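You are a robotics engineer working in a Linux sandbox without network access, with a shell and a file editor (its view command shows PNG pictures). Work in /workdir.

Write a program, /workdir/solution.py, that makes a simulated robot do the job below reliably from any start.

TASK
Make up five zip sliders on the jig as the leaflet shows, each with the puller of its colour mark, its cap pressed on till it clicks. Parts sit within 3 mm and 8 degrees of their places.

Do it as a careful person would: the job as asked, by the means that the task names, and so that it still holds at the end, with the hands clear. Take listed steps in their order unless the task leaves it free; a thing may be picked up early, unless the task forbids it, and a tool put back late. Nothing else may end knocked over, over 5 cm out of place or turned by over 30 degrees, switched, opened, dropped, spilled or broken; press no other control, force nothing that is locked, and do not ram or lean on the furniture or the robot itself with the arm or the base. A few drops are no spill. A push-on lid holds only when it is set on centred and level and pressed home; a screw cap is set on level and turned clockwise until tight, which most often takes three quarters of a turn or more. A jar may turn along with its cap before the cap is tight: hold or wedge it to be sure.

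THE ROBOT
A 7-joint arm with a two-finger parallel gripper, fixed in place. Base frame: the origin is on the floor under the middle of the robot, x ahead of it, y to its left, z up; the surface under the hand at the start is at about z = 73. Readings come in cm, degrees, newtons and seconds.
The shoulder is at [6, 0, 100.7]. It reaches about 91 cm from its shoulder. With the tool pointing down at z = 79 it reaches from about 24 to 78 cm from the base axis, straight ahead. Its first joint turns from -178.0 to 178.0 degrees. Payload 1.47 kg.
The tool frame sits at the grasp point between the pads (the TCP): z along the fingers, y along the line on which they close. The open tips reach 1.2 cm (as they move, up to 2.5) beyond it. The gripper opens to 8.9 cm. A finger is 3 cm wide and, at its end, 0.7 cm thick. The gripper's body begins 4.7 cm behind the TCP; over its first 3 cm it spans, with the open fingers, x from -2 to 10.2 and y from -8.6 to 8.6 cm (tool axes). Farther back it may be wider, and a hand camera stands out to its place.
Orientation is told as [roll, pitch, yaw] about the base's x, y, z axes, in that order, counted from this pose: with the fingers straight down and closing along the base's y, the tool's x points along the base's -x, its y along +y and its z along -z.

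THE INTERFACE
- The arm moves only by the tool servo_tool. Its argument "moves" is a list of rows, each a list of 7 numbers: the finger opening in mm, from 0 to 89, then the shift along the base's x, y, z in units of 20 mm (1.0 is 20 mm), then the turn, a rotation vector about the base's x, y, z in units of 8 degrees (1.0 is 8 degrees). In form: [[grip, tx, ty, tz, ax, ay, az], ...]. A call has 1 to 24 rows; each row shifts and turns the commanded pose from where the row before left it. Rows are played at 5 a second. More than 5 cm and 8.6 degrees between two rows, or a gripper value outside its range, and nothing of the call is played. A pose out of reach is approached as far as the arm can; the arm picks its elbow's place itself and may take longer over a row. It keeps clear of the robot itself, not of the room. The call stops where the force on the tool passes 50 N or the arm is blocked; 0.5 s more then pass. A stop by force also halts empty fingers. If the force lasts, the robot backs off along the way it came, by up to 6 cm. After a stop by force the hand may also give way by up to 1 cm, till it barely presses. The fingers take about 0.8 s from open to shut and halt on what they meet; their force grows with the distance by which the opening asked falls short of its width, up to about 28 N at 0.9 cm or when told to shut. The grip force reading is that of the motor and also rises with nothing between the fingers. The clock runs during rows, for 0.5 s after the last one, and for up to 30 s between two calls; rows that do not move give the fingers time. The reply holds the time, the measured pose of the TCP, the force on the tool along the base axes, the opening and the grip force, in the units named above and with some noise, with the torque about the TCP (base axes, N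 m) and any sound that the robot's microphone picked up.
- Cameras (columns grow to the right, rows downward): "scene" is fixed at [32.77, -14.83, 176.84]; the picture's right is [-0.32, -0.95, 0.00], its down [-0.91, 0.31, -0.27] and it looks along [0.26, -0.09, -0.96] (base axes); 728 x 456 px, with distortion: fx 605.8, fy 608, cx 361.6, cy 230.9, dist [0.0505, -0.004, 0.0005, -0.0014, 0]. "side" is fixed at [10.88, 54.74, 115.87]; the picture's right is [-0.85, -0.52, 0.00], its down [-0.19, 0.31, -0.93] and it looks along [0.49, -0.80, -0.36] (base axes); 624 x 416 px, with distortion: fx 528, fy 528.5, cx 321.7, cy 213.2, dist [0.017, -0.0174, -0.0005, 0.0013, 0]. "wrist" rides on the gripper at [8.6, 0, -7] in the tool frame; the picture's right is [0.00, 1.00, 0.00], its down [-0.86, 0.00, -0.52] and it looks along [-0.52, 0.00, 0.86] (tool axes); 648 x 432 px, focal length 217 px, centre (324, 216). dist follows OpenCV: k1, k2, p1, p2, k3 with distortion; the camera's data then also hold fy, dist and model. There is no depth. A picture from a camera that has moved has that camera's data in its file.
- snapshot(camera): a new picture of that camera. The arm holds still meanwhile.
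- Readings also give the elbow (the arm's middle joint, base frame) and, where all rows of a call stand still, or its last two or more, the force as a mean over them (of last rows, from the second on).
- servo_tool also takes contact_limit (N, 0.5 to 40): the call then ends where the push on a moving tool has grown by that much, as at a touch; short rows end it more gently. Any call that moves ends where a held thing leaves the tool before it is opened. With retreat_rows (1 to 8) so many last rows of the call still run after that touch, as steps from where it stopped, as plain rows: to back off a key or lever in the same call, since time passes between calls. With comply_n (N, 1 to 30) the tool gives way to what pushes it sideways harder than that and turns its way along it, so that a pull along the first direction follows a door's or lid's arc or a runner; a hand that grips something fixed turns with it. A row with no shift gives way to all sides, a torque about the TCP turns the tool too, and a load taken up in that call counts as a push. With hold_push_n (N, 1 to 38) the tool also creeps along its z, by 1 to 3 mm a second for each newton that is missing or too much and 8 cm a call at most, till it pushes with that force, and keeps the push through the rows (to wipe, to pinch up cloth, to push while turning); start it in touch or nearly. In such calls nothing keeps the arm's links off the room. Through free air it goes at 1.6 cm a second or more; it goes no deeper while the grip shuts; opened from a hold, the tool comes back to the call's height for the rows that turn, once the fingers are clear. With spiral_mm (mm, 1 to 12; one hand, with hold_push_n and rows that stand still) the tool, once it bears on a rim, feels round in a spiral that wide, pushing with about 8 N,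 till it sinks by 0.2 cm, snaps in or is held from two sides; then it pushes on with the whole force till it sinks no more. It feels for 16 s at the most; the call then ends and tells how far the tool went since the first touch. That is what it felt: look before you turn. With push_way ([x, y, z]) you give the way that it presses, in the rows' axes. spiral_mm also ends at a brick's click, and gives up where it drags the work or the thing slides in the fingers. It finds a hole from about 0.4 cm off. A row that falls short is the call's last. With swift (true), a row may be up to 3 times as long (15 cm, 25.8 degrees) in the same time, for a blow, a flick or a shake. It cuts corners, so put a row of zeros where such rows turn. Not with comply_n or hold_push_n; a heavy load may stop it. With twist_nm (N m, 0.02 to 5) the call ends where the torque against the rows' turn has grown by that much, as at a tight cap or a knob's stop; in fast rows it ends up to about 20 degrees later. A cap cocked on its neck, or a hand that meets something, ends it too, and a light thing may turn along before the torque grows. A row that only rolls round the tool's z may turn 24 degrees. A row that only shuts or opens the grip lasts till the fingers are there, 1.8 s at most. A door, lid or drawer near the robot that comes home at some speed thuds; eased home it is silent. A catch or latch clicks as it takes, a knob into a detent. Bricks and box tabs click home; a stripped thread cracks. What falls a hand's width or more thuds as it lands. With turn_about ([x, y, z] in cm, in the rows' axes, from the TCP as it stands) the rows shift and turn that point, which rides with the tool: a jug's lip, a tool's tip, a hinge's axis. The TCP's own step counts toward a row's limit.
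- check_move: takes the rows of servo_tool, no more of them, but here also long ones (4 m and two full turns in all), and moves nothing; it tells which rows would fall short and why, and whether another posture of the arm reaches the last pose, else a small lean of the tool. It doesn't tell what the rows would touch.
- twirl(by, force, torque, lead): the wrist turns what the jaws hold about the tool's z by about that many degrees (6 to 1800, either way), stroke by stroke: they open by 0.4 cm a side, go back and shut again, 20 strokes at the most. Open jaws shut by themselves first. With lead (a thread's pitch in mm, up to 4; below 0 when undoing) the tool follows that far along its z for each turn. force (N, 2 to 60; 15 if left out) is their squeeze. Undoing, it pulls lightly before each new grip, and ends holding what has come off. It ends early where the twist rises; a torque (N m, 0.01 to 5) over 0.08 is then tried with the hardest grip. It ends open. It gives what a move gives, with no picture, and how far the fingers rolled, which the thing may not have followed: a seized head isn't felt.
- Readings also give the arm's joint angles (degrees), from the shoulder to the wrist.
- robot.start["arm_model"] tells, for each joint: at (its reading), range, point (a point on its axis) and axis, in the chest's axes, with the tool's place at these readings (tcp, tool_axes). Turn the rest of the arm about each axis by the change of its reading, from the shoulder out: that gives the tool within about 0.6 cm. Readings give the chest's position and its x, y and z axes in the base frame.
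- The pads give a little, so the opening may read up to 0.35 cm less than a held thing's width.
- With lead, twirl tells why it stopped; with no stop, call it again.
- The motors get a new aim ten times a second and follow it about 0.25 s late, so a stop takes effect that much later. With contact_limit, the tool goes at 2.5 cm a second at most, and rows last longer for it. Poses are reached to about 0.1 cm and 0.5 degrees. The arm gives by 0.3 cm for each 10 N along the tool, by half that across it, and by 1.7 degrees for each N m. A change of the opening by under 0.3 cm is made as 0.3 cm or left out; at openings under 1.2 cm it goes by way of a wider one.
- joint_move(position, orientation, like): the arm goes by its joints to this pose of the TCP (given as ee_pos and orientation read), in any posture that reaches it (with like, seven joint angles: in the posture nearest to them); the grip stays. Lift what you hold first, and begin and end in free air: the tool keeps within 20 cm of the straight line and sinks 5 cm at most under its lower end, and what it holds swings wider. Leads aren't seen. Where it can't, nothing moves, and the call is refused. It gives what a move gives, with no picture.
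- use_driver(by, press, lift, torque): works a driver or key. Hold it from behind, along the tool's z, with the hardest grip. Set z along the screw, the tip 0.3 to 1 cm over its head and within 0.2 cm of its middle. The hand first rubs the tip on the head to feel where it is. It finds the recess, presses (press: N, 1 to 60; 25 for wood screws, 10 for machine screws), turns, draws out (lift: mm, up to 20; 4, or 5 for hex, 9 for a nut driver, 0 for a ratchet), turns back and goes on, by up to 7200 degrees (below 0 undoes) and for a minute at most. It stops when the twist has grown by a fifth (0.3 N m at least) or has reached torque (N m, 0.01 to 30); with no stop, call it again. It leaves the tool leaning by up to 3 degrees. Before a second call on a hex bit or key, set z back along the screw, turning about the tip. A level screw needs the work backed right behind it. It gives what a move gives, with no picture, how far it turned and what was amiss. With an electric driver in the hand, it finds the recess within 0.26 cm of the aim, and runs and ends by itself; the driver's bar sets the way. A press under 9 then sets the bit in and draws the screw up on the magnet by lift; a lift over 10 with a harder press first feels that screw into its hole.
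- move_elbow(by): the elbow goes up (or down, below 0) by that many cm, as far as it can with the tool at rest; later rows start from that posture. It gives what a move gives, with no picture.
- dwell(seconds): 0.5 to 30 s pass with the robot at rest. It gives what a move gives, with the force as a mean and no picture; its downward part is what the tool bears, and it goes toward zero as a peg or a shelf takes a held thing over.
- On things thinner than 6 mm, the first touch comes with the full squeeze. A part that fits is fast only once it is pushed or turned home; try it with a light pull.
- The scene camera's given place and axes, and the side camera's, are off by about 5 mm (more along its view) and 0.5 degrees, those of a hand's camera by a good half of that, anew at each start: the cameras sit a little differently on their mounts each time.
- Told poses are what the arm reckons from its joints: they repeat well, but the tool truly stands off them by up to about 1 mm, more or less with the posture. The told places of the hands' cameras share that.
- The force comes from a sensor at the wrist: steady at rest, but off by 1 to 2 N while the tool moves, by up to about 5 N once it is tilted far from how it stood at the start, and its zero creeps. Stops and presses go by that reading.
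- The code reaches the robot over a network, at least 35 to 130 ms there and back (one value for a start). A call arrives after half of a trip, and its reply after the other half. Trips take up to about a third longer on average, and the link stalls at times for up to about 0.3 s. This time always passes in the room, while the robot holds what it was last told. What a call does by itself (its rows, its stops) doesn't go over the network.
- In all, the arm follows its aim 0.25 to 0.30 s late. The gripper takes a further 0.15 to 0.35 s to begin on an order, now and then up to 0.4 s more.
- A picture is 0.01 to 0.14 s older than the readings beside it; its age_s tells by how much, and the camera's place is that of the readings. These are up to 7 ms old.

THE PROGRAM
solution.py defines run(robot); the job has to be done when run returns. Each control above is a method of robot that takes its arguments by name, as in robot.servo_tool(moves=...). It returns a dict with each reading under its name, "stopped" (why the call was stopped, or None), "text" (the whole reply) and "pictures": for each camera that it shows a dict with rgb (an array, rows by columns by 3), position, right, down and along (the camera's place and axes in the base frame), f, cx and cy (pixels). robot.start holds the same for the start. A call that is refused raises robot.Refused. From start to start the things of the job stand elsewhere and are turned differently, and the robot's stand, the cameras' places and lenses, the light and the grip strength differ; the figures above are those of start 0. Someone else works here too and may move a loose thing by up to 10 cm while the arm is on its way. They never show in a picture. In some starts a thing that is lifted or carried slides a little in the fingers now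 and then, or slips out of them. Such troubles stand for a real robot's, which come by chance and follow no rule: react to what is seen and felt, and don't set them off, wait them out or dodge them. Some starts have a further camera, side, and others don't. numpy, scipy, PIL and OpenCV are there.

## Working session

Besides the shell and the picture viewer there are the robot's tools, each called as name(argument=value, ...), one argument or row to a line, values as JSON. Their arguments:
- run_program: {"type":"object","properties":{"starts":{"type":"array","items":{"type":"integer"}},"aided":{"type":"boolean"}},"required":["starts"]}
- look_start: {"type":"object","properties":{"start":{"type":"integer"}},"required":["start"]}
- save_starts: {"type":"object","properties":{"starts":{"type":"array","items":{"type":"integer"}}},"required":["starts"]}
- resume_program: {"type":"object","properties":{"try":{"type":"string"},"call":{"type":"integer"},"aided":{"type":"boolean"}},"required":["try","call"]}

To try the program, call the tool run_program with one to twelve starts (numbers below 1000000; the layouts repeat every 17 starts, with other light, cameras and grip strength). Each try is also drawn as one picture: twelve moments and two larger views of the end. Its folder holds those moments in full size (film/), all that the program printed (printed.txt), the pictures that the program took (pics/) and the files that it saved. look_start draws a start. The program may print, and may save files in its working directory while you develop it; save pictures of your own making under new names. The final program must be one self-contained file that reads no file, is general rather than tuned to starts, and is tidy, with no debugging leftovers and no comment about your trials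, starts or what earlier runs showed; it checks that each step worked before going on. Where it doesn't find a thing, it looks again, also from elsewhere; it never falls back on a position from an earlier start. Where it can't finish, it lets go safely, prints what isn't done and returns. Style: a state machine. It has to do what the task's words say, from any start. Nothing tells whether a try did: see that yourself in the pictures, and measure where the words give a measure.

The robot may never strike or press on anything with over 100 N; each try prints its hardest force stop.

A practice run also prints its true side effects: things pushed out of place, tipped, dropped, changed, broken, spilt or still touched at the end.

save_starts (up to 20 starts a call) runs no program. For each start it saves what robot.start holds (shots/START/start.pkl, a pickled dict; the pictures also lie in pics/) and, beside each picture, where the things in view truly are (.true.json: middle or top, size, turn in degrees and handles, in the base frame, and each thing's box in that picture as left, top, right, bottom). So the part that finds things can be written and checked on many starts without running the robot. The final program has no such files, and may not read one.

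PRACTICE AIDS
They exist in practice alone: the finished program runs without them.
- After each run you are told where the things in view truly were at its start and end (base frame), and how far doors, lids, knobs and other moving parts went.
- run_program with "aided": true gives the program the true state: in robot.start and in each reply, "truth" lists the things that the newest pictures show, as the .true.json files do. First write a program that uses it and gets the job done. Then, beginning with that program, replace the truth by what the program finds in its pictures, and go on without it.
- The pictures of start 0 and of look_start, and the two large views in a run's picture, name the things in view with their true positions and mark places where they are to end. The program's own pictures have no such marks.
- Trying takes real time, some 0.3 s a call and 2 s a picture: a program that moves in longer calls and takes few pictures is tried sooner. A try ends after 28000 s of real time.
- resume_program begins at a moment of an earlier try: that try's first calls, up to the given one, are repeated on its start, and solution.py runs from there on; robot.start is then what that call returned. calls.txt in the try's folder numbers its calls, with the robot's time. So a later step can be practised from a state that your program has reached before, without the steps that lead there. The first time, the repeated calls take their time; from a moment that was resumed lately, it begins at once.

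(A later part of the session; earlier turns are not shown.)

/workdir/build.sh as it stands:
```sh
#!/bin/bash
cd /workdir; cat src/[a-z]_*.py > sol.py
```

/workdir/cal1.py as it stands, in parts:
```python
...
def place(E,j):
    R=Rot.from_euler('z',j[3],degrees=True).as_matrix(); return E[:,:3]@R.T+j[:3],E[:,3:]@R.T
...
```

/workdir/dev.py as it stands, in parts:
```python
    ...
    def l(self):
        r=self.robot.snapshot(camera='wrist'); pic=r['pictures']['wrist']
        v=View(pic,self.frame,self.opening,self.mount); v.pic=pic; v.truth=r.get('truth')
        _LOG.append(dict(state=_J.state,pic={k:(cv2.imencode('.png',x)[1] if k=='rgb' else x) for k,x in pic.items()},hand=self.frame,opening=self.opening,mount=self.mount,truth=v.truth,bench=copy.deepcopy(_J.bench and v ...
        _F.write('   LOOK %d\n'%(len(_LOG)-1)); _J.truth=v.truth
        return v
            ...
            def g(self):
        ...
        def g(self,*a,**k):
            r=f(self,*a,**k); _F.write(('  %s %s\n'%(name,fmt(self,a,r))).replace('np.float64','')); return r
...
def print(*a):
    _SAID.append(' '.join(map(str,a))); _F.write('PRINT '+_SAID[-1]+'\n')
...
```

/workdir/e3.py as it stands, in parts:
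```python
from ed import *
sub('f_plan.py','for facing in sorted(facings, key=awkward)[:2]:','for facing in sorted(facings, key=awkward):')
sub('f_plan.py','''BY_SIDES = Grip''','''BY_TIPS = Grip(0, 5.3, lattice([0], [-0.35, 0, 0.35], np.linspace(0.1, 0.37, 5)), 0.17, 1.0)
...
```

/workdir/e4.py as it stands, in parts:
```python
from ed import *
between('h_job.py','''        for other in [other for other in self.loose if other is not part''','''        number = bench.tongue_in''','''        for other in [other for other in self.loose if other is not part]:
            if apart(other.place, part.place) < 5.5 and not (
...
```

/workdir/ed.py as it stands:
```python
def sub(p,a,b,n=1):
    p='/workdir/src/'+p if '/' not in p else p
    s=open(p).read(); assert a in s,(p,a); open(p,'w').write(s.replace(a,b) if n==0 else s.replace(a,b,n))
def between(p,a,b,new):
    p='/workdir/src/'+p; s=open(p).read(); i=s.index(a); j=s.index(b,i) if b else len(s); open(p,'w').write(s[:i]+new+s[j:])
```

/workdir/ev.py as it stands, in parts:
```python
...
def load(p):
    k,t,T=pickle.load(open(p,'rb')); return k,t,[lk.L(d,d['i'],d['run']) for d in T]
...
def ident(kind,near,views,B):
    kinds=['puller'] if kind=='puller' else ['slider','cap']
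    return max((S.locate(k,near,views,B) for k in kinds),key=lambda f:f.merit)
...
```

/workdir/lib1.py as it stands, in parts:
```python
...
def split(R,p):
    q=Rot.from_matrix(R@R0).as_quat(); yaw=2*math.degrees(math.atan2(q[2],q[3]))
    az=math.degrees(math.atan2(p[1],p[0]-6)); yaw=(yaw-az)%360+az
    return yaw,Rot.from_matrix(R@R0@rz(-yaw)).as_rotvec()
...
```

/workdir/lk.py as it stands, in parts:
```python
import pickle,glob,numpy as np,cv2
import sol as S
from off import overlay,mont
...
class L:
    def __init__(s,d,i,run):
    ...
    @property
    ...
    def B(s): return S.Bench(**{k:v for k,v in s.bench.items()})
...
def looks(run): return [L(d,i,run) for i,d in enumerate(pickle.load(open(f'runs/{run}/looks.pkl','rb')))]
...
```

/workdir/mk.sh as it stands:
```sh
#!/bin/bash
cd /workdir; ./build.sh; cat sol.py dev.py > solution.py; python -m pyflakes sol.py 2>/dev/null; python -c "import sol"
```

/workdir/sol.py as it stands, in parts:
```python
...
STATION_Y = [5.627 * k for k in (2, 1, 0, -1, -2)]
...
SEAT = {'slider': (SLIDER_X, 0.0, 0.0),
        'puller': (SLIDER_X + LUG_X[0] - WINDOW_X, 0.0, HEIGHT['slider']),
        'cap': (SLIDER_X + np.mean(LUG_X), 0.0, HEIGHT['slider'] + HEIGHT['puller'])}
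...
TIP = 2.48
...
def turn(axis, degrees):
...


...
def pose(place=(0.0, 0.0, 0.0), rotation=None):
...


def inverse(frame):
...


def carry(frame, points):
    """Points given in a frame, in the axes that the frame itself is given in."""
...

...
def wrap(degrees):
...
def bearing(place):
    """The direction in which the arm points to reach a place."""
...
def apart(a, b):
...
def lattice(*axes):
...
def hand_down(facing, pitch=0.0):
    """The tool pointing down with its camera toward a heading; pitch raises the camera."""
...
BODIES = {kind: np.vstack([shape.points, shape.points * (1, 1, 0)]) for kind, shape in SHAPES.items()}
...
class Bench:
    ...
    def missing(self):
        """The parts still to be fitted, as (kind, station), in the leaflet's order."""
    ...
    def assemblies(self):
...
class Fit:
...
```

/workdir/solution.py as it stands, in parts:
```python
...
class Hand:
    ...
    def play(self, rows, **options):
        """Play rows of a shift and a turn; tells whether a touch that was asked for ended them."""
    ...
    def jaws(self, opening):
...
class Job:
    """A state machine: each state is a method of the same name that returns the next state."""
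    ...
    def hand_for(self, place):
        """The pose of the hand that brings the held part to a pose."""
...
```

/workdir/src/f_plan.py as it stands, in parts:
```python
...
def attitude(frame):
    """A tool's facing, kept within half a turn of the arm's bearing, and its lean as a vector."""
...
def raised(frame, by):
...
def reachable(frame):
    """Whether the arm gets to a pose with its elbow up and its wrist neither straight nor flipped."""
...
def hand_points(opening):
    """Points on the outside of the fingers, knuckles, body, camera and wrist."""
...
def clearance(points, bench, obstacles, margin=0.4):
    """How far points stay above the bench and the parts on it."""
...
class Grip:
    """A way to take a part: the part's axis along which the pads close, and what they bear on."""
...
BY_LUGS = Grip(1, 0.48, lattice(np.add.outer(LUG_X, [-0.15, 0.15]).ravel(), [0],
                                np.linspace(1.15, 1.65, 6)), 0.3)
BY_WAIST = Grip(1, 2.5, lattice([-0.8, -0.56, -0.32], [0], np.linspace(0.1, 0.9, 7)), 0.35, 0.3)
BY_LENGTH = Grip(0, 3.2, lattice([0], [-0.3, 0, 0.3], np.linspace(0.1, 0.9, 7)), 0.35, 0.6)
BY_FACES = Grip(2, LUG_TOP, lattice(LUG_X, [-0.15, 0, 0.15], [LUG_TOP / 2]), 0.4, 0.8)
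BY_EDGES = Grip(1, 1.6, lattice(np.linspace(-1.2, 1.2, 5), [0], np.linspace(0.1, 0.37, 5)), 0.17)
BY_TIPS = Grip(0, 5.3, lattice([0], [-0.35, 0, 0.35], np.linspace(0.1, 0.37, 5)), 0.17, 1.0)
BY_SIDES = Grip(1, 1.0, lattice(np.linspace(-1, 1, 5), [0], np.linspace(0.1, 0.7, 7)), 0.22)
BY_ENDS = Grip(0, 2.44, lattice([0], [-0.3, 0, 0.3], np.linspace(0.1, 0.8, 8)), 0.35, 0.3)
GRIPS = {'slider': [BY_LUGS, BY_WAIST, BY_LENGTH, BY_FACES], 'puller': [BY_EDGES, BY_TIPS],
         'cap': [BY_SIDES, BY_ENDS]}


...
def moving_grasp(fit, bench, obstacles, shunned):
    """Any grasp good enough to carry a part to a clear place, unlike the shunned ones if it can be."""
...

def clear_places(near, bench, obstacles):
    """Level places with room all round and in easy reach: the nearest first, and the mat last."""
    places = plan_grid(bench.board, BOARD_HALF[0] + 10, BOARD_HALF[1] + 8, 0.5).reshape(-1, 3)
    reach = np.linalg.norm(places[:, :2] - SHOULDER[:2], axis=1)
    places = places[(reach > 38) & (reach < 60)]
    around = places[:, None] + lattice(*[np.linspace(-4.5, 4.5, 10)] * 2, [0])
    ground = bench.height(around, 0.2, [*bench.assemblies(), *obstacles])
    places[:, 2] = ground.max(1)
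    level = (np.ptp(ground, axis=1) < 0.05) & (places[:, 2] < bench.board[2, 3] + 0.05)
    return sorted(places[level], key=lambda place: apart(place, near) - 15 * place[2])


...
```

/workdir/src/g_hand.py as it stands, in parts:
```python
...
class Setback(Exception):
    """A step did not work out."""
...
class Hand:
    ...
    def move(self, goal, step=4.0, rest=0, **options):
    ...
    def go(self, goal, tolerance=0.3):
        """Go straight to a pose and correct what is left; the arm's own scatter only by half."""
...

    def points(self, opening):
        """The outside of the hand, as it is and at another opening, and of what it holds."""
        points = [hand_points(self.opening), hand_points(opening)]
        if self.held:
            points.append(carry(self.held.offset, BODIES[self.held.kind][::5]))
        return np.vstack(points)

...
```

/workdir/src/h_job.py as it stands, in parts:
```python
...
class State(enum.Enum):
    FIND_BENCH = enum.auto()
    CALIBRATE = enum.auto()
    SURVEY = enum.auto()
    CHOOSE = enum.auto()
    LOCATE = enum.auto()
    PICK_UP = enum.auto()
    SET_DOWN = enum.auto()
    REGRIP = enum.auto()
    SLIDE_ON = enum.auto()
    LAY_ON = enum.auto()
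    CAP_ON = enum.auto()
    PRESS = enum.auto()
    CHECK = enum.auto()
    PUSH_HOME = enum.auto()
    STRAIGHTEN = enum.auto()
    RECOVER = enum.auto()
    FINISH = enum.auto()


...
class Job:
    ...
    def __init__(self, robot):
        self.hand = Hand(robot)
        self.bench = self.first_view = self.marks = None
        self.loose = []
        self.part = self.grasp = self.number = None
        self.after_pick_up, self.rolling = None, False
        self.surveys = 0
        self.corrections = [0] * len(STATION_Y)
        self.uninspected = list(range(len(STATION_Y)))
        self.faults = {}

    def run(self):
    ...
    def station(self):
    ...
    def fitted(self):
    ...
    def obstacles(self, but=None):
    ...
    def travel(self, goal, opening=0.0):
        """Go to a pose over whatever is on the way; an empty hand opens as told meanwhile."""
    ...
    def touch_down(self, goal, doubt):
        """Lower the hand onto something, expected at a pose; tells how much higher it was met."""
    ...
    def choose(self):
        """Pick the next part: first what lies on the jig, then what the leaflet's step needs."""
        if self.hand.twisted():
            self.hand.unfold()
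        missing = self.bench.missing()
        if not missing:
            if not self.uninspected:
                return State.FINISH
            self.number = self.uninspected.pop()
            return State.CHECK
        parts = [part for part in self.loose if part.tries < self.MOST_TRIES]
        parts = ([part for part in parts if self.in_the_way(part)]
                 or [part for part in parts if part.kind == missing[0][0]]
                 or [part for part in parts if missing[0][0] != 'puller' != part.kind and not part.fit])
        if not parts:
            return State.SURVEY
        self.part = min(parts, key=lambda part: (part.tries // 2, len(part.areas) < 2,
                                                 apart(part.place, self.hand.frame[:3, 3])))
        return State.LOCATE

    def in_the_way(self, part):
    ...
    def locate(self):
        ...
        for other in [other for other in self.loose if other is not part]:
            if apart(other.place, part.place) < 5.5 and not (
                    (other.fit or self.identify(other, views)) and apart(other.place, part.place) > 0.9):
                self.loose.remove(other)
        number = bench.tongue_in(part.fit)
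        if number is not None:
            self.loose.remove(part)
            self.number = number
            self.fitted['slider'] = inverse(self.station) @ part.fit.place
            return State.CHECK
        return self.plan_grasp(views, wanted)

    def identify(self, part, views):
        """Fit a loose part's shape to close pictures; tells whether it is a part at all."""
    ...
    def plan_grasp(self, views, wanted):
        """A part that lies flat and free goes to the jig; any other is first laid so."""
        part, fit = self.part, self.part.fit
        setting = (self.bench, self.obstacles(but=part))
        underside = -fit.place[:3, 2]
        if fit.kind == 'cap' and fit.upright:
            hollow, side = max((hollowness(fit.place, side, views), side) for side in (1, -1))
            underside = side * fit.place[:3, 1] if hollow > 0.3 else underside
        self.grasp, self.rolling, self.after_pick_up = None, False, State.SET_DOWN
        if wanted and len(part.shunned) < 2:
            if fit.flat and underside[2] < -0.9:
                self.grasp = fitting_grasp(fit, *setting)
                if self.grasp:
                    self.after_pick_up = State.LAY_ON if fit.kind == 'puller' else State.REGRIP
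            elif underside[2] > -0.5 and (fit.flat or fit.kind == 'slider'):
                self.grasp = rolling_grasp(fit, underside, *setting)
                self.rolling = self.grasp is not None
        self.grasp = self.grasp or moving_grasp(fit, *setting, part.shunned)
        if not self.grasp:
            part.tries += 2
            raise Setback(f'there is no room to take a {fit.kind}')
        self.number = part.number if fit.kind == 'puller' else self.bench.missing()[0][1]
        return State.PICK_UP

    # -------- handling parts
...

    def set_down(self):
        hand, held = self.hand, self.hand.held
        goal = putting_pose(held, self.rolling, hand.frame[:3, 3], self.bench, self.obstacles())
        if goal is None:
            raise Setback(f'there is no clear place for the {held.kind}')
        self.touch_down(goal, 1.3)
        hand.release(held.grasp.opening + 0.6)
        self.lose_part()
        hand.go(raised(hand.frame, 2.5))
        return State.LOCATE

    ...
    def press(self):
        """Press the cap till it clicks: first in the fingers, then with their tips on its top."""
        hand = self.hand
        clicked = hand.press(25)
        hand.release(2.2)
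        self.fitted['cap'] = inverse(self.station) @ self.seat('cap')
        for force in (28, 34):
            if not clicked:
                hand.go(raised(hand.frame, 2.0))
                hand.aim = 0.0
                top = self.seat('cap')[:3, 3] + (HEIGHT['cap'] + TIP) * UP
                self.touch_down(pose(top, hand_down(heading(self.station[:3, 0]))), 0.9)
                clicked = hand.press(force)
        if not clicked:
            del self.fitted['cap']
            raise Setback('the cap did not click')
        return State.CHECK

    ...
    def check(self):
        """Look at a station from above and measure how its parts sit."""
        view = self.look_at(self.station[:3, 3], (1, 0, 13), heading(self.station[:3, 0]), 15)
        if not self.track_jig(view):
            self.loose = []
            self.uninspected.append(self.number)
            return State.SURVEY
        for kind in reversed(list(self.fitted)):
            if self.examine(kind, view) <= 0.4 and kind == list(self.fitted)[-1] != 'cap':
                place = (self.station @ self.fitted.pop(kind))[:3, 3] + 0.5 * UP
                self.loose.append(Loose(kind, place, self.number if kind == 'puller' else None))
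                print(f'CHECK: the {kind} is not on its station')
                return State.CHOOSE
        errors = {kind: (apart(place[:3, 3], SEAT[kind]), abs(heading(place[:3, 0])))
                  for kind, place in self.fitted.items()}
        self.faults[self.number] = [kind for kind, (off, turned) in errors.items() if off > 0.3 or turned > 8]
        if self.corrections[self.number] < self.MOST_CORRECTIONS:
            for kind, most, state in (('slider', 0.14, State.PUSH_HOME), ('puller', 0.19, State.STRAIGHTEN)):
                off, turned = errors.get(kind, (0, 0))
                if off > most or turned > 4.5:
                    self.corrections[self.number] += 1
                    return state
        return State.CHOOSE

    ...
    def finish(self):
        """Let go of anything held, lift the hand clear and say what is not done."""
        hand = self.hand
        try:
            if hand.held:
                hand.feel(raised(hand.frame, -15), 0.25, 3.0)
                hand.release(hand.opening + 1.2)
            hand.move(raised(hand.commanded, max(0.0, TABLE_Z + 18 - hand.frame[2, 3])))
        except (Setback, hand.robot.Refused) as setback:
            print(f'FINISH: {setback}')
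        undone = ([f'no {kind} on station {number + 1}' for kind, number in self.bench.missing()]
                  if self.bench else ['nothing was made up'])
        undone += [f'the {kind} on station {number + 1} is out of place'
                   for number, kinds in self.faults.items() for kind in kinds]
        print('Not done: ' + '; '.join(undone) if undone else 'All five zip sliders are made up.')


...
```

```bash
cd /workdir; cat > e5.py <<'EOF'
from ed import *
sub('f_plan.py','''BY_TIPS = Grip''','''BY_HEAD, BY_TAIL = (Grip(1, 1.6, BY_EDGES.section * (0.4, 1, 1) + (x, 0, 0), 0.17, 0.8) for x in (-1.7, 1.7))
BY_TIPS = Grip''')
sub('f_plan.py',"""GRIPS = {'slider': [BY_LUGS, BY_WAIST, BY_LENGTH, BY_FACES], 'puller': [BY_EDGES, BY_TIPS],
""","""GRIPS = {'slider': [BY_LUGS, BY_WAIST, BY_LENGTH, BY_FACES],
         'puller': [BY_EDGES, BY_HEAD, BY_TAIL, BY_TIPS],
""")
sub('f_plan.py','''def clear_places''','''def dragging_stroke(fit, bench, obstacles):
    """The poses between which shut fingers, pressed on its top, draw a part into the open; or None."""
    body = carry(fit.place, BODIES[fit.kind][::3])
    floor, height = body[:, 2].min(), body[:, 2].max()
    top = np.r_[body[body[:, 2] > height - 0.15, :2].mean(0), height]
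    shifts = np.array([[turn('z', a) @ (length, 0, 0) for length in np.arange(0.6, 10, 0.4)]
                       for a in range(0, 360, 10)])
    around = fit.middle + shifts[:, :, None] + lattice(*[np.linspace(-3.5, 3.5, 6)] * 2, [0])
    room = (abs(bench.height(around, 0, [*bench.assemblies(), *obstacles]) - floor) < 0.25).mean(2)
    merit = room - 0.02 * abs(np.linalg.norm(shifts, axis=2) - 4)
    rub = np.clip(-clearance(body + shifts[:, :, None], bench, obstacles, 0) - 0.1, 0, None)
    merit -= 2 * np.maximum.accumulate(rub, 1)
    best, stroke = 0.0, None
    for by, slide in itertools.product((0, 30, -30, 60, -60, 90, -90), (0, -1, 1)):
        start = pose(top, hand_down(bearing(top) + by)) @ pose((slide, 0, -TIP))
        hand = carry(start, hand_points(0))
        if reachable(start) and clearance(hand, bench, obstacles, 0.1) > 0.05:
            free = clearance(hand + shifts[:, :, None], bench, obstacles, 0.1) > 0.05
            merits = np.where(np.minimum.accumulate(free, 1), merit - 0.05 * abs(slide), 0)[:, 4:]
            end = pose(shifts[:, 4:].reshape(-1, 3)[merits.argmax()]) @ start
            if merits.max() > best and reachable(end):
                best, stroke = merits.max(), (start, end)
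    return stroke


def clear_places''')
sub('g_hand.py','''    def points(self, opening):''','''    def stroke(self, shift, force):
        """Slide the finger tips along while they press on something."""
        self.move(pose(shift) @ self.commanded, 0.5, hold_push_n=force)
        self.commanded = self.frame

    def points(self, opening):''')
sub('h_job.py','''    SET_DOWN = enum.auto()
''','''    DRAG_OUT = enum.auto()
    SET_DOWN = enum.auto()
''')
sub('h_job.py','''        self.grasp = self.grasp or moving_grasp(fit, *setting, part.shunned)
        if not self.grasp:
            part.tries += 2
            raise Setback(f'there is no room to take a {fit.kind}')
        self.number = part.number if fit.kind == 'puller' else self.bench.missing()[0][1]
        return State.PICK_UP
''','''        if not self.grasp and len(part.shunned) != 3:
            self.grasp = moving_grasp(fit, *setting, part.shunned)
        self.number = part.number if fit.kind == 'puller' else self.bench.missing()[0][1]
        return State.PICK_UP if self.grasp else State.DRAG_OUT
''')
sub('h_job.py','''    def set_down(self):''','''    def drag_out(self):
        """Draw a part that the fingers cannot get round to where they can."""
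        hand, part = self.hand, self.part
        del part.shunned[2:]
        stroke = dragging_stroke(part.fit, self.bench, self.obstacles(but=part))
        if stroke is None:
            part.tries += 1
            raise Setback(f'there is no room to take a {part.kind}')
        shift = (stroke[1] - stroke[0])[:3, 3]
        self.travel(raised(stroke[0], 1.5))
        self.touch_down(stroke[0], 1.0)
        hand.stroke(shift, 3)
        part.place, part.fit = part.place + shift, None
        hand.go(raised(hand.commanded, 2.5))
        return State.CHOOSE

    def set_down(self):''')
# stations to check
sub('h_job.py','self.uninspected = list(range(len(STATION_Y)))','self.unchecked = set()')
between('h_job.py','''        missing = self.bench.missing()
        if not missing:''','''        if not parts:
            return State.SURVEY''','''        missing = self.bench.missing()
        parts = [part for part in self.loose if part.tries < self.MOST_TRIES and missing]
        blocking = [part for part in parts if self.in_the_way(part)]
        if self.unchecked and not blocking:
            self.number = self.unchecked.pop()
            return State.CHECK
        if not missing:
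            return State.FINISH
        parts = (blocking or [part for part in parts if part.kind == missing[0][0]]
                 or [part for part in parts if missing[0][0] != 'puller' != part.kind and not part.fit])
''')
sub('h_job.py','''            self.fitted['slider'] = inverse(self.station) @ part.fit.place
            return State.CHECK
''','''            self.fitted['slider'] = inverse(self.station) @ part.fit.place
            return State.CHECK
        self.unchecked |= {k for k, parts in enumerate(bench.fitted)
                           if parts and apart(bench.station(k)[:3, 3], part.place) < 6}
''')
sub('h_job.py','self.uninspected.append(self.number)','self.unchecked.add(self.number)')
sub('h_job.py','''        if not clicked:
            del self.fitted['cap']
            raise Setback('the cap did not click')
        return State.CHECK
''','''        if not clicked:
            self.unclicked.append(self.number)
        if not self.bench.missing():
            self.unchecked = set(range(len(STATION_Y))) - {self.number}
        return State.CHECK
''')
sub('h_job.py','''        self.faults = {}
''','''        self.faults, self.unclicked = {}, []
''')
sub('h_job.py','''        print('Not done: ' +''','''        undone += [f'the cap on station {number + 1} did not click' for number in self.unclicked]
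        print('Not done: ' +''')
EOF
python e5.py; ./mk.sh; cat > t31.py <<'EOF'
from ev import *
import time
for run,i,kind,at in (('019_start32',92,'puller',(62.44,-11.13,74.92)),('019_start24',161,'cap',(59.27,-21.12,76.07))):
    L=lk.looks(run); V=[l.view for l in L[i:i+3]]; B=L[i].B
    f=ident(kind,np.array(at),V,B); print(f.place.round(2),f.flat)
    t0=time.time(); g=S.moving_grasp(f,B,[],[]); print(g and (g.grip.width,S.attitude(g.frame),g.frame[:3,3],g.opening),time.time()-t0)
    t0=time.time(); s=S.dragging_stroke(f,B,[]); print(s and (s[0][:3,3],S.attitude(s[0]),s[1][:3,3]),time.time()-t0)
for kind,loc,yaw in (('cap',(0,2.8,0),0),('cap',(0,2.8,0),90),('cap',(0.6,2.8,0),80),('cap',(-.3,2.3,0),40),('slider',(-0.4,2.8,0),0),('slider',(-0.4,2.8,0),180),('puller',(-1.4,2.8,0),0),('puller',(-7.2,-27,-.8),90),('cap',(-7.2,-27,-.8),90),('cap',(-7.2,-27,-.8),0),('cap',(-7.1,3,-.8),90),('slider',(-7.2,-27,-.8),90)):
    P=(B.board@S.pose((0,0,.8)) if loc[1]<-20 else B.jig)@S.pose(loc,S.turn('z',yaw)); f=S.Fit(kind,P,True,1,1)
    t0=time.time(); g=S.moving_grasp(f,B,[],[]); t1=time.time(); s=S.dragging_stroke(f,B,[])
    print(kind,loc,yaw,'grasp',g and (g.grip.width,round(np.linalg.norm(S.attitude(g.frame)[1])),round(g.opening,1)),round(t1-t0,1),'drag',s and ((s[1]-s[0])[:2,3],round(S.attitude(s[0])[0])),round(time.time()-t1,1))
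EOF
OMP_NUM_THREADS=1 timeout 550 python t31.py
```

```text
[[  1.     0.07   0.    62.44]
 [ -0.07   1.     0.   -11.13]
 [  0.     0.     1.    74.72]
 [  0.     0.     0.     1.  ]] True
(1.6, (-3.8260792304604045, array([ 0., -0.,  0.])), array([ 60.37, -10.99,  77.27]), np.float64(2.8000000000000034)) 0.5078020095825195
(array([ 62.45, -11.12,  77.6 ]), (-11.14127156107189, array([ 0., -0.,  0.])), array([ 60.  , -10.23,  77.6 ])) 0.37049388885498047
[[  0.38  -0.89   0.24  59.16]
 [  0.67   0.45   0.59 -21.39]
 [ -0.64  -0.06   0.77  75.72]
 [  0.     0.     0.     1.  ]] False
(1.0, (-120.64314120808584, array([-34.33,   3.58,   0.  ])), array([ 59.03, -20.32,  78.4 ]), np.float64(2.5720123389514393)) 2.624133348464966
(array([ 58.72, -21.55,  79.64]), (-22.229182934384887, array([ 0., -0.,  0.])), array([ 55.81, -19.1 ,  79.64])) 1.061720848083496
cap (0, 2.8, 0) 0 grasp None 25.3 drag (array([-2.95,  0.52]), -20) 0.2
cap (0, 2.8, 0) 90 grasp None 25.7 drag (array([-2.6,  0. ]), 10) 0.1
cap (0.6, 2.8, 0) 80 grasp None 26.5 drag (array([-3.4,  0. ]), 10) 0.1
cap (-0.3, 2.3, 0) 40 grasp None 28.5 drag (array([-2.44,  0.89]), -21) 0.2
slider (-0.4, 2.8, 0) 0 grasp (0.48, 0, np.float64(1.7)) 0.1 drag (array([-3.74,  0.66]), -20) 0.8
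slider (-0.4, 2.8, 0) 180 grasp (0.48, 0, np.float64(1.7)) 0.1 drag (array([-2.2,  0. ]), -20) 0.9
puller (-1.4, 2.8, 0) 0 grasp (1.6, 0, np.float64(2.8)) 0.8 drag (array([-2.95,  0.52]), -21) 0.4
puller (-7.2, -27, -0.8) 90 grasp (5.3, 24, np.float64(6.5)) 3.5 drag (array([-0.59,  3.35]), -77) 0.3
cap (-7.2, -27, -0.8) 90 grasp (2.44, 16, np.float64(3.7)) 0.9 drag (array([0.66, 3.74]), -47) 0.8
cap (-7.2, -27, -0.8) 0 grasp (1.0, 16, np.float64(2.2)) 0.9 drag (array([ 0. , -3.8]), -47) 0.8
cap (-7.1, 3, -0.8) 90 grasp (2.44, 0, np.float64(3.7)) 0.2 drag (array([-2.91,  2.44]), -23) 1.2
slider (-7.2, -27, -0.8) 90 grasp (0.48, 0, np.float64(1.7)) 0.1 drag (array([ 0. , -3.8]), -47) 0.8
```

```bash
cd /workdir; sed -i 's/lattice(\*\[np.linspace(-3.5, 3.5, 6)\] \* 2, \[0\])/lattice(*[np.linspace(-2.7, 2.7, 7)] * 2, [0])/' src/f_plan.py; python slides.py '01[012]*' | cut -c1-150; grep -h "^PRINT.*slipped" runs/0{0*,10*,11*,12*,17*}/log.txt | sort | uniq -c; cat slides.py
```

```text
start0 S! s s s s s S! s P! p p p p0.45 p p p0.47 p p p c c c c c c
start3 s s s s s s s s p0.16 p p p p c c c c c c c c
start5 s s s s s p p p p p p c c c c c c c
start8 s s s s s s p p p0.31 p p p p c c c c c c c c c
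start1 s s S! s0.28 s S! s s s s S!
start10 S! s s s S! s s s0.24 p p p p p p p c c c c
start11 s s s s s s s s s p p p p p p c c c c c c
start12 s s s s s s s s p p p p p p p p c c c c c
start13 s S! s s s s s S! s s p p p p p
start14 s s s s s S! s p p p p p p c c c c c-0.15 c c
start15 s s s s s s s p p p p p p p c c c c c c c-0.14 c
start2 s S! s s s s s p p P! p p p p p c c c c c c0.17 c c
start4 s s0.22 s s0.26 s s p p p P! p0.23 p c c c c c c
start6 s s s s s s S! s p p p p p P! p c c c c c
start7 s s s s s s p p p p p p p p c c c c c c
start9 s s s s s
      5 PRINT LAY_ON: the puller slipped out of the fingers
      2 PRINT PICK_UP: the puller slipped out of the fingers
      2 PRINT PICK_UP: the slider slipped out of the fingers
      9 PRINT REGRIP: the slider slipped out of the fingers
      1 PRINT SET_DOWN: the puller slipped out of the fingers
      4 PRINT SET_DOWN: the slider slipped out of the fingers
import glob,re,sys
for f in sorted(glob.glob('runs/%s/log.txt'%sys.argv[1])):
    out=[]; st=''
    for l in open(f):
        if l[0].isupper() and not l.startswith('PRINT'): st=l.split()[0]; k=re.search(r"part=\('(\w)",l); k=k and k.group(1)
        if l.startswith('  touch_down') and st in('REGRIP','SET_DOWN','LAY_ON'):
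            v=float(l.split()[1]); out.append(k+('%.2f'%v if abs(v)>.13 else ''))
        if 'SETBACK' in l and 'slipped' in l: out.append(k.upper()+'!')
    print(f.split('/')[1][4:],' '.join(out))grep: runs/010*/log.txt: No such file or directory
```

```bash
cd /workdir; cat > stress3.py <<'EOF'

# ======== practice harness: lets go of carried parts over the jig
def _hook():
    rng=np.random.default_rng(); done={'slider':0,'puller':0,'cap':0}; most={'slider':3,'puller':5,'cap':2}
    def mk(f):
        def g(self):
            h=self.hand; kind=h.held.kind
            if done[kind]<most[kind] and rng.random()<.6 and (kind!='slider' or self.number>=1):
                done[kind]+=1
                if kind=='slider': x,y,yaw=rng.uniform(-2.5,3),STATION_Y[rng.integers(0,self.number+1)]+rng.uniform(-2.8,2.8),rng.uniform(-90,90)
                elif kind=='puller': x,y,yaw=rng.uniform(-2.5,3),rng.uniform(-14,12),rng.uniform(-12,12)
                else: x,y,yaw=rng.uniform(-1,.3),rng.choice(STATION_Y[1:])+2.8+rng.uniform(-.2,.2),rng.uniform(-90,90)
                self.travel(self.hand_for(self.bench.jig@pose((x,y,2.9 if kind!='cap' else 1.9),turn('z',yaw))))
                _F.write('  DROPPED %s %.1f %.1f\n'%(kind,x,y))
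                held=h.held; h.held=None; h.jaws(h.opening+.9); h.held=held; h.aim=0.; h.play([h.STILL]*3)
            return f(self)
        return g
    Job.regrip=mk(Job.regrip); Job.lay_on=mk(Job.lay_on)
_hook()
EOF
./mk.sh; cat stress3.py >> solution.py
```

```text
(no output)
```

run_program(
  starts=[22,25,32,34,38,39],
  aided=true,
)

```text
start 22: the program ran to its end; ended at 1457 s after 976 calls; force stops 0; side effects: none; picture: runs/020_start22/film.png
truly, at the start (base frame, cm): zip slider middle [60.5, 23.4, 74.8], turned -173.0 degrees; red enamel puller middle [52.7, -38.9, 74.8], turned -87.0 degrees; zip slider middle [50.4, 24.7, 74.8], turned -43.0 degrees; yellow enamel puller middle [63.7, -33.5, 74.8], turned -91.0 degrees; zip slider middle [70.7, 21.4, 74.8], turned 74.0 degrees; green enamel puller middle [52.7, -44.9, 74.8], turned -88.0 degrees; zip slider middle [50.2, -21.3, 74.8], turned 5.0 degrees; blue enamel puller middle [52.7, -33.0, 74.8], turned -90.0 degrees; zip slider middle [49.3, -7.0, 74.8], turned -68.0 degrees; orange enamel puller middle [63.7, -40.4, 74.8], turned -88.0 degrees; slider cap middle [74.5, -13.5, 73.4], turned 175.0 degrees; slider cap middle [49.4, 14.2, 74.3], turned -135.0 degrees; slider cap middle [66.5, 24.8, 74.3], turned -145.0 degrees; slider cap middle [68.9, -15.8, 74.3], turned 73.0 degrees; slider cap middle [55.8, 22.5, 74.3], turned 8.0 degrees; slider jig middle [59.3, -12.5, 74.8], turned -90.0 degrees
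truly, at the end (base frame, cm): zip slider middle [59.1, -12.5, 75.6], turned -90.0 degrees; red enamel puller middle [61.4, -1.4, 75.9], turned -90.0 degrees; zip slider middle [59.1, -1.3, 75.6], turned -90.0 degrees; yellow enamel puller middle [61.5, -6.9, 75.9], turned -90.0 degrees; zip slider middle [59.1, -18.1, 75.6], turned -90.0 degrees; green enamel puller middle [61.4, -12.6, 75.9], turned -90.0 degrees; zip slider middle [59.1, -6.9, 75.6], turned -90.0 degrees; blue enamel puller middle [61.5, -18.1, 75.9], turned -91.0 degrees; zip slider middle [59.1, -23.7, 75.6], turned -90.0 degrees; orange enamel puller middle [61.5, -23.7, 75.9], turned -90.0 degrees; slider cap middle [59.2, -6.9, 76.6], turned 90.0 degrees; slider cap middle [59.2, -12.5, 76.6], turned -89.0 degrees; slider cap middle [59.2, -23.7, 76.6], turned -89.0 degrees; slider cap middle [59.2, -1.3, 76.6], turned 91.0 degrees; slider cap middle [59.2, -18.1, 76.6], turned -89.0 degrees; slider jig middle [59.4, -12.5, 74.8], turned -90.0 degrees
t=1457 pics=187 said=12 | LOCATE: a puller was not seen well || All five zip sliders are made up.

start 25: the program ran to its end; ended at 1595 s after 1046 calls; force stops 0; side effects: none; picture: runs/020_start25/film.png
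truly, at the start (base frame, cm): zip slider middle [46.1, -0.7, 74.4], turned -28.0 degrees; red enamel puller middle [52.7, -38.9, 74.8], turned -87.0 degrees; zip slider middle [48.0, -6.0, 74.8], turned -53.0 degrees; yellow enamel puller middle [63.7, -33.5, 74.8], turned -91.0 degrees; zip slider middle [57.6, 15.2, 74.8], turned 56.0 degrees; green enamel puller middle [52.7, -44.9, 74.8], turned -88.0 degrees; zip slider middle [65.0, 23.7, 74.8], turned -110.0 degrees; blue enamel puller middle [52.7, -33.0, 74.8], turned -90.0 degrees; zip slider middle [72.0, 21.3, 74.8], turned -75.0 degrees; orange enamel puller middle [63.7, -40.4, 74.8], turned -88.0 degrees; slider cap middle [75.1, -20.0, 73.4], turned 156.0 degrees; slider cap middle [47.1, 17.1, 74.3], turned 91.0 degrees; slider cap middle [73.6, 12.2, 74.0], turned 93.0 degrees; slider cap middle [69.7, -9.6, 74.3], turned -134.0 degrees; slider cap middle [56.9, 9.0, 74.3], turned -78.0 degrees; slider jig middle [59.3, -12.5, 74.8], turned -90.0 degrees
truly, at the end (base frame, cm): zip slider middle [59.1, -12.6, 75.6], turned -89.0 degrees; red enamel puller middle [61.4, -1.2, 75.9], turned -91.0 degrees; zip slider middle [59.1, -6.9, 75.6], turned -91.0 degrees; yellow enamel puller middle [61.4, -6.9, 75.9], turned -90.0 degrees; zip slider middle [59.1, -1.2, 75.6], turned -91.0 degrees; green enamel puller middle [61.6, -12.5, 75.9], turned -89.0 degrees; zip slider middle [59.1, -18.2, 75.6], turned -88.0 degrees; blue enamel puller middle [61.5, -18.1, 75.9], turned -90.0 degrees; zip slider middle [59.1, -23.7, 75.6], turned -90.0 degrees; orange enamel puller middle [61.4, -23.7, 75.9], turned -90.0 degrees; slider cap middle [59.2, -12.6, 76.6], turned 89.0 degrees; slider cap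 middle [59.2, -18.2, 76.6], turned 90.0 degrees; slider cap middle [59.2, -23.7, 76.6], turned 90.0 degrees; slider cap middle [59.2, -1.2, 76.6], turned 90.0 degrees; slider cap middle [59.2, -6.9, 76.6], turned -90.0 degrees; slider jig middle [59.4, -12.5, 74.8], turned -90.0 degrees
t=1595 pics=199 said=13 |  || All five zip sliders are made up.

start 32: the program ran to its end; ended at 1608 s after 1084 calls; force stops 0; side effects: none; picture: runs/020_start32/film.png
truly, at the start (base frame, cm): zip slider middle [52.2, -1.5, 74.8], turned 60.0 degrees; red enamel puller middle [57.7, -28.9, 74.8], turned -87.0 degrees; zip slider middle [51.4, 35.6, 74.4], turned 138.0 degrees; yellow enamel puller middle [68.7, -23.5, 74.8], turned -91.0 degrees; zip slider middle [68.5, 20.4, 74.8], turned 2.0 degrees; green enamel puller middle [57.7, -34.9, 74.8], turned -88.0 degrees; zip slider middle [51.5, 18.3, 74.6], turned 121.0 degrees; blue enamel puller middle [57.7, -23.0, 74.8], turned -90.0 degrees; zip slider middle [62.3, 27.6, 74.8], turned -168.0 degrees; orange enamel puller middle [68.7, -30.4, 74.8], turned -88.0 degrees; slider cap middle [75.2, 13.1, 74.3], turned -93.0 degrees; slider cap middle [73.9, 19.9, 74.3], turned 76.0 degrees; slider cap middle [52.4, 12.1, 74.3], turned -34.0 degrees; slider cap middle [73.7, -10.1, 74.3], turned 136.0 degrees; slider cap middle [67.6, 36.9, 73.4], turned -76.0 degrees
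truly, at the end (base frame, cm): zip slider middle [64.1, -8.1, 75.6], turned -90.0 degrees; red enamel puller middle [66.5, 8.8, 75.9], turned -90.0 degrees; zip slider middle [64.1, -13.7, 75.6], turned -90.0 degrees; yellow enamel puller middle [66.5, 3.2, 75.9], turned 89.0 degrees; zip slider middle [64.1, 3.2, 75.6], turned -90.0 degrees; green enamel puller middle [66.5, -2.5, 75.9], turned -90.0 degrees; zip slider middle [64.1, 8.8, 75.6], turned -90.0 degrees; blue enamel puller middle [66.5, -8.0, 75.9], turned -90.0 degrees; zip slider middle [64.1, -2.5, 75.6], turned -90.0 degrees; orange enamel puller middle [66.5, -13.7, 75.9], turned -89.0 degrees; slider cap middle [64.2, -2.5, 76.6], turned 90.0 degrees; slider cap middle [64.2, -8.1, 76.6], turned 90.0 degrees; slider cap middle [64.2, 3.2, 76.6], turned -91.0 degrees; slider cap middle [64.2, 8.8, 76.6], turned 90.0 degrees; slider cap middle [64.2, -13.7, 76.6], turned -90.0 degrees; slider jig middle [64.4, -2.5, 74.8], turned -90.0 degrees
t=1608 pics=210 said=15 | LOCATE: a cap was not seen well || All five zip sliders are made up.

start 34: the program ran to its end; ended at 2547 s after 1370 calls; force stops 0; side effects: none; picture: runs/020_start34/film.png
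truly, at the start (base frame, cm): zip slider middle [65.1, 3.3, 74.8], turned -85.0 degrees; red enamel puller middle [52.7, -48.9, 74.8], turned -87.0 degrees; zip slider middle [48.0, 15.5, 74.6], turned -29.0 degrees; yellow enamel puller middle [63.7, -43.5, 74.8], turned -91.0 degrees; zip slider middle [69.7, 14.7, 74.8], turned 62.0 degrees; green enamel puller middle [52.7, -54.9, 74.8], turned -88.0 degrees; zip slider middle [49.6, -27.2, 74.8], turned 101.0 degrees; blue enamel puller middle [52.7, -43.0, 74.8], turned -90.0 degrees; zip slider middle [57.7, 12.1, 74.8], turned 120.0 degrees; orange enamel puller middle [63.7, -50.4, 74.8], turned -88.0 degrees; slider cap middle [72.4, -8.2, 74.3], turned -156.0 degrees; slider cap middle [69.6, 0.1, 74.3], turned -112.0 degrees; slider cap middle [57.3, 0.0, 74.3], turned 38.0 degrees; slider cap middle [74.3, -22.0, 73.4], turned 64.0 degrees; slider cap middle [49.9, -6.9, 74.3], turned 97.0 degrees; slider jig middle [59.3, -22.5, 74.8], turned -90.0 degrees
truly, at the end (base frame, cm): zip slider middle [59.1, -28.2, 75.6], turned -90.0 degrees; red enamel puller middle [61.5, -11.4, 75.9], turned -90.0 degrees; zip slider middle [59.1, -33.7, 75.6], turned -90.0 degrees; yellow enamel puller middle [61.5, -16.9, 75.9], turned -90.0 degrees; zip slider middle [59.1, -22.5, 75.6], turned -90.0 degrees; green enamel puller middle [61.7, -22.5, 75.9], turned -90.0 degrees; zip slider middle [59.1, -17.0, 75.6], turned -89.0 degrees; blue enamel puller middle [61.5, -28.2, 75.9], turned -90.0 degrees; zip slider middle [59.1, -11.4, 75.6], turned -90.0 degrees; orange enamel puller middle [61.5, -33.8, 75.9], turned -90.0 degrees; slider cap middle [59.2, -11.4, 76.6], turned -92.0 degrees; slider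 cap middle [59.2, -17.0, 76.6], turned 90.0 degrees; slider cap middle [59.2, -28.2, 76.6], turned 90.0 degrees; slider cap middle [59.2, -22.5, 76.6], turned -90.0 degrees; slider cap middle [60.2, -25.9, 75.2], turned 179.0 degrees; slider jig middle [59.4, -22.5, 74.8], turned -90.0 degrees
t=2546 pics=343 said=39 | PICK_UP: the fingers did not shut on the cap | DRAG_OUT: there is no room to take a cap | DRAG_OUT: there is no room to take a cap | DRAG_OUT: there is no room to take a cap | DRAG_OUT: there is no room to take a cap || Not done: no cap on station 5

start 38: the program ran to its end; ended at 1374 s after 906 calls; force stops 0; side effects: none; picture: runs/020_start38/film.png
truly, at the start (base frame, cm): zip slider middle [46.0, 6.8, 74.4], turned 166.0 degrees; red enamel puller middle [52.7, -38.9, 74.8], turned -87.0 degrees; zip slider middle [63.6, 22.5, 74.8], turned 5.0 degrees; yellow enamel puller middle [63.7, -33.5, 74.8], turned -91.0 degrees; zip slider middle [56.0, 6.7, 74.8], turned 13.0 degrees; green enamel puller middle [52.7, -44.9, 74.8], turned -88.0 degrees; zip slider middle [45.5, -17.4, 74.3], turned -94.0 degrees; blue enamel puller middle [52.7, -33.0, 74.8], turned -90.0 degrees; zip slider middle [61.5, 13.5, 74.8], turned 43.0 degrees; orange enamel puller middle [63.7, -40.4, 74.8], turned -88.0 degrees; slider cap middle [68.0, 6.3, 74.3], turned 115.0 degrees; slider cap middle [53.9, 26.4, 73.4], turned 156.0 degrees; slider cap middle [69.8, 23.0, 74.3], turned -93.0 degrees; slider cap middle [72.5, -1.2, 74.3], turned -165.0 degrees; slider cap middle [71.1, 16.0, 74.3], turned -146.0 degrees; slider jig middle [59.3, -12.5, 74.8], turned -90.0 degrees
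truly, at the end (base frame, cm): zip slider middle [59.1, -1.2, 75.6], turned -91.0 degrees; red enamel puller middle [61.4, -1.1, 75.9], turned -90.0 degrees; zip slider middle [59.1, -23.8, 75.6], turned -90.0 degrees; yellow enamel puller middle [61.5, -6.8, 75.9], turned -90.0 degrees; zip slider middle [59.1, -6.9, 75.6], turned -91.0 degrees; green enamel puller middle [61.6, -12.5, 75.9], turned -89.0 degrees; zip slider middle [59.1, -12.5, 75.6], turned -90.0 degrees; blue enamel puller middle [61.4, -18.1, 75.9], turned -90.0 degrees; zip slider middle [59.1, -18.2, 75.6], turned -89.0 degrees; orange enamel puller middle [61.5, -23.7, 75.9], turned -90.0 degrees; slider cap middle [59.2, -6.9, 76.6], turned 90.0 degrees; slider cap middle [59.2, -18.2, 76.6], turned 90.0 degrees; slider cap middle [59.2, -23.8, 76.6], turned -90.0 degrees; slider cap middle [59.2, -1.2, 76.6], turned -90.0 degrees; slider cap middle [59.2, -12.5, 76.6], turned -91.0 degrees; slider jig middle [59.4, -12.5, 74.8], turned -90.0 degrees
t=1374 pics=167 said=9 |  || All five zip sliders are made up.

start 39: the program ran to its end; ended at 1249 s after 846 calls; force stops 0; side effects: none; picture: runs/020_start39/film.png
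truly, at the start (base frame, cm): zip slider middle [60.5, 23.4, 74.8], turned -173.0 degrees; red enamel puller middle [52.7, -38.9, 74.8], turned -87.0 degrees; zip slider middle [50.4, 24.7, 74.8], turned -43.0 degrees; yellow enamel puller middle [63.7, -33.5, 74.8], turned -91.0 degrees; zip slider middle [70.7, 21.4, 74.8], turned 74.0 degrees; green enamel puller middle [52.7, -44.9, 74.8], turned -88.0 degrees; zip slider middle [50.2, -21.3, 74.8], turned 5.0 degrees; blue enamel puller middle [52.7, -33.0, 74.8], turned -90.0 degrees; zip slider middle [49.3, -7.0, 74.8], turned -68.0 degrees; orange enamel puller middle [63.7, -40.4, 74.8], turned -88.0 degrees; slider cap middle [74.5, -13.5, 73.4], turned 175.0 degrees; slider cap middle [49.4, 14.2, 74.3], turned -135.0 degrees; slider cap middle [66.5, 24.8, 74.3], turned -145.0 degrees; slider cap middle [68.9, -15.8, 74.3], turned 73.0 degrees; slider cap middle [55.8, 22.5, 74.3], turned 8.0 degrees
truly, at the end (base frame, cm): zip slider middle [59.1, -18.2, 75.6], turned -90.0 degrees; red enamel puller middle [61.5, -1.3, 75.9], turned -90.0 degrees; zip slider middle [59.1, -1.3, 75.6], turned -90.0 degrees; yellow enamel puller middle [61.5, -7.1, 75.9], turned -89.0 degrees; zip slider middle [59.1, -23.8, 75.6], turned -90.0 degrees; green enamel puller middle [61.5, -12.5, 75.9], turned -89.0 degrees; zip slider middle [59.1, -12.6, 75.6], turned -89.0 degrees; blue enamel puller middle [61.5, -18.1, 75.9], turned -89.0 degrees; zip slider middle [59.1, -7.0, 75.6], turned -90.0 degrees; orange enamel puller middle [61.5, -23.7, 75.9], turned -90.0 degrees; slider cap middle [59.2, -7.0, 76.6], turned 90.0 degrees; slider cap middle [59.2, -12.6, 76.6], turned -90.0 degrees; slider cap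 middle [59.2, -23.8, 76.6], turned -89.0 degrees; slider cap middle [59.2, -1.3, 76.6], turned -91.0 degrees; slider cap middle [59.2, -18.2, 76.6], turned -90.0 degrees; slider jig middle [59.4, -12.5, 74.8], turned -90.0 degrees
t=1249 pics=159 said=8 |  || All five zip sliders are made up.
```

```bash
cd /workdir; cat > e6.py <<'EOF'
from ed import *
sub('f_plan.py','''    rub = np.clip(-clearance(body + shifts[:, :, None], bench, obstacles, 0) - 0.1, 0, None)
    merit -= 2 * np.maximum.accumulate(rub, 1)
''','''    lack = (min(clearance(body, bench, obstacles, -0.25), 0)
            - clearance(body + shifts[:, :, None], bench, obstacles, -0.25))
    merit -= 2 * np.maximum.accumulate(np.maximum(lack - 0.1, 0), 1)
''')
sub('f_plan.py','(0, -1, 1)):','(0, -0.7, 0.7, -1.4, 1.4)):')
sub('f_plan.py','merit - 0.05 * abs(slide)','merit - 0.1 * abs(slide)')
EOF
python e6.py; ./mk.sh; cat > t32.py <<'EOF'
from ev import *
L=lk.looks('020_start34'); B=L[-1].B
for c,yaw in (((60.2,-25.9),89),((60.2,-25.3),89),((59.4,-26.3),0),((60.1,-25.9),60)):
    f=S.Fit('cap',S.pose((*c,B.jig[2,3]),S.turn('z',yaw)),True,1,1); s=S.dragging_stroke(f,B,[]); print(s and (s[0][:3,3],S.attitude(s[0])[0],s[1][:3,3]))
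EOF
OMP_NUM_THREADS=1 python t32.py; cat > fin.py <<'EOF'
# true and measured final errors of each station, from the last CHECK of it
import pickle,glob,sys,re,numpy as np, sol as S
np.set_printoptions(precision=2,suppress=True,linewidth=170)
E=[]
for r in sorted(sum((glob.glob('runs/'+p) for p in sys.argv[1:]),[])):
    D=pickle.load(open(r+'/looks.pkl','rb')); sit={}
    for l in open(r+'/log.txt'):
        if l.startswith('  SIT'): sit[int(l.split()[1])]=eval(l[l.index('{'):].replace('np.float64',''))
    jig=[t for d in D[::-1] for t in d['truth'] or [] if 'jig' in t['name']][:1]
    if not jig: continue
    J=S.pose(jig[0]['centre'],S.turn('z',jig[0]['yaw']+90))
    for n in range(5):
        d=[d for d in D if d['state']=='CHECK' and d['number']==n][-1:]
        if not d or len(sit[n])<3: continue
        row=[]
        for k,name in (('slider','zip slider'),('puller','puller'),('cap','slider cap')):
            want=S.carry(J,np.add(S.SEAT[k],(0,S.STATION_Y[n],0)))
            t=min((t for t in d[0]['truth'] if name in t['name']),key=lambda t:S.apart(t['centre'],want))
            row+=[*(np.array(t['centre'])-want)[:2],S.wrap(2*(t['yaw']+90))/2,*sit[n][k]]
        E.append(row)
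        if max(np.hypot(row[6],row[7]),np.hypot(row[0],row[1]))>.19: print(r[5:],n,np.array(row))
E=np.array(E); print(len(E)); print('mean',E.mean(0)); print('std ',E.std(0)); print('max ',abs(E).max(0))
print('puller true-measured',(E[:,6:9]-E[:,9:12]).mean(0),(E[:,6:9]-E[:,9:12]).std(0))
EOF
timeout 400 python fin.py '01[789]*' '020*'; cat runs/01[789]*/log.txt runs/020*/log.txt | grep -o "^STRAIGHTEN\|^PUSH_HOME\|^DRAG_OUT\|^PRESS\|^CAP_ON\|^SLIDE_ON" | sort | uniq -c
```

```text
(array([ 58.89, -25.22,  78.11]), -25.491639449156782, array([ 54.29, -25.22,  78.11]))
(array([ 58.76, -25.34,  78.11]), 5.027788527267695, array([ 54.16, -25.34,  78.11]))
None
(array([ 58.84, -25.21,  78.11]), -25.504945114414912, array([ 54.31, -24.41,  78.11]))
017_start10 1 [-0.05 -0.03  0.   -0.04 -0.05  0.7  -0.18 -0.13  0.   -0.11 -0.11 -0.4   0.01 -0.03  1.    0.05 -0.06  0.3 ]
017_start8 0 [-0.15  0.05  0.   -0.01  0.03 -0.1  -0.18  0.15  0.   -0.08  0.16  0.   -0.09  0.05  0.    0.06  0.02 -0.5 ]
017_start8 1 [-0.05 -0.03  0.   -0.02 -0.06 -0.4  -0.18  0.07  0.   -0.05  0.05 -0.4   0.01 -0.03  0.    0.06 -0.06 -0.4 ]
018_start10 3 [-0.05  0.03  0.   -0.03  0.   -0.9  -0.08  0.23  0.   -0.05  0.15  0.3   0.01  0.03 -1.    0.07  0.01 -1.5 ]
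018_start14 2 [-0.05  0.    0.   -0.02 -0.05 -0.5  -0.18  0.1   0.   -0.12  0.09  0.7   0.01  0.    0.    0.07 -0.06 -0.5 ]
018_start14 4 [-0.05  0.05 -1.   -0.04 -0.02 -1.1  -0.18  0.15  0.   -0.12  0.1  -0.5   0.01  0.05 -1.    0.04 -0.01 -1.3 ]
018_start21 1 [-0.05 -0.13  1.   -0.05 -0.06  1.2  -0.18 -0.13  1.   -0.11 -0.11  0.6   0.01 -0.13 -1.    0.03 -0.05 -0.8 ]
018_start21 3 [-0.05 -0.07  1.   -0.04 -0.04  0.4  -0.18  0.13  0.   -0.1   0.06  0.3   0.01 -0.07 -1.    0.04 -0.04 -1.3 ]
018_start9 1 [-0.05 -0.03  0.   -0.05 -0.05 -0.3  -0.18 -0.13  0.   -0.13 -0.08  0.1   0.01 -0.03  0.    0.04 -0.05 -0.9 ]
018_start9 2 [-0.05  0.   -1.   -0.03 -0.02 -0.9  -0.18  0.1   0.   -0.14  0.05  0.5   0.01  0.    0.    0.04 -0.03 -0.6 ]
019_start24 2 [-0.05 -0.1   2.   -0.09 -0.07  1.4  -0.18 -0.1   0.   -0.18 -0.06  0.    0.01 -0.1   1.   -0.01 -0.07  0.8 ]
020_start22 0 [-0.05 -0.05  0.   -0.05 -0.05  0.3  -0.18 -0.15  0.   -0.11 -0.1   0.1   0.01 -0.05  1.    0.06 -0.07 -0.  ]
020_start22 2 [-0.05  0.    0.   -0.04 -0.05  0.4  -0.18 -0.1   0.   -0.11 -0.06  0.2   0.01  0.    1.    0.06 -0.03  0.3 ]
020_start38 0 [-0.05  0.05 -1.   -0.05  0.03 -1.9  -0.18  0.15  0.   -0.1   0.12  0.6   0.01  0.05  0.    0.03  0.02 -0.1 ]
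020_start39 1 [-0.05 -0.13  0.   -0.03 -0.05 -0.2  -0.08 -0.23  1.   -0.05 -0.16  0.9   0.01 -0.13  0.    0.05 -0.05 -1.5 ]
121
mean [-0.05 -0.02  0.02 -0.04 -0.03 -0.27 -0.09  0.01  0.14 -0.08  0.    0.18  0.01 -0.02 -0.17  0.04 -0.03 -0.72]
std  [0.02 0.06 0.74 0.02 0.03 0.87 0.06 0.08 0.52 0.05 0.06 0.49 0.02 0.06 0.62 0.02 0.03 0.67]
max  [0.15 0.15 3.   0.09 0.09 3.3  0.18 0.23 2.   0.18 0.16 1.6  0.09 0.15 2.   0.12 0.1  2.1 ]
puller true-measured [-0.01  0.01 -0.04] [0.04 0.04 0.33]
    121 CAP_ON
     33 DRAG_OUT
    121 PRESS
      7 PUSH_HOME
    143 SLIDE_ON
      6 STRAIGHTEN
```

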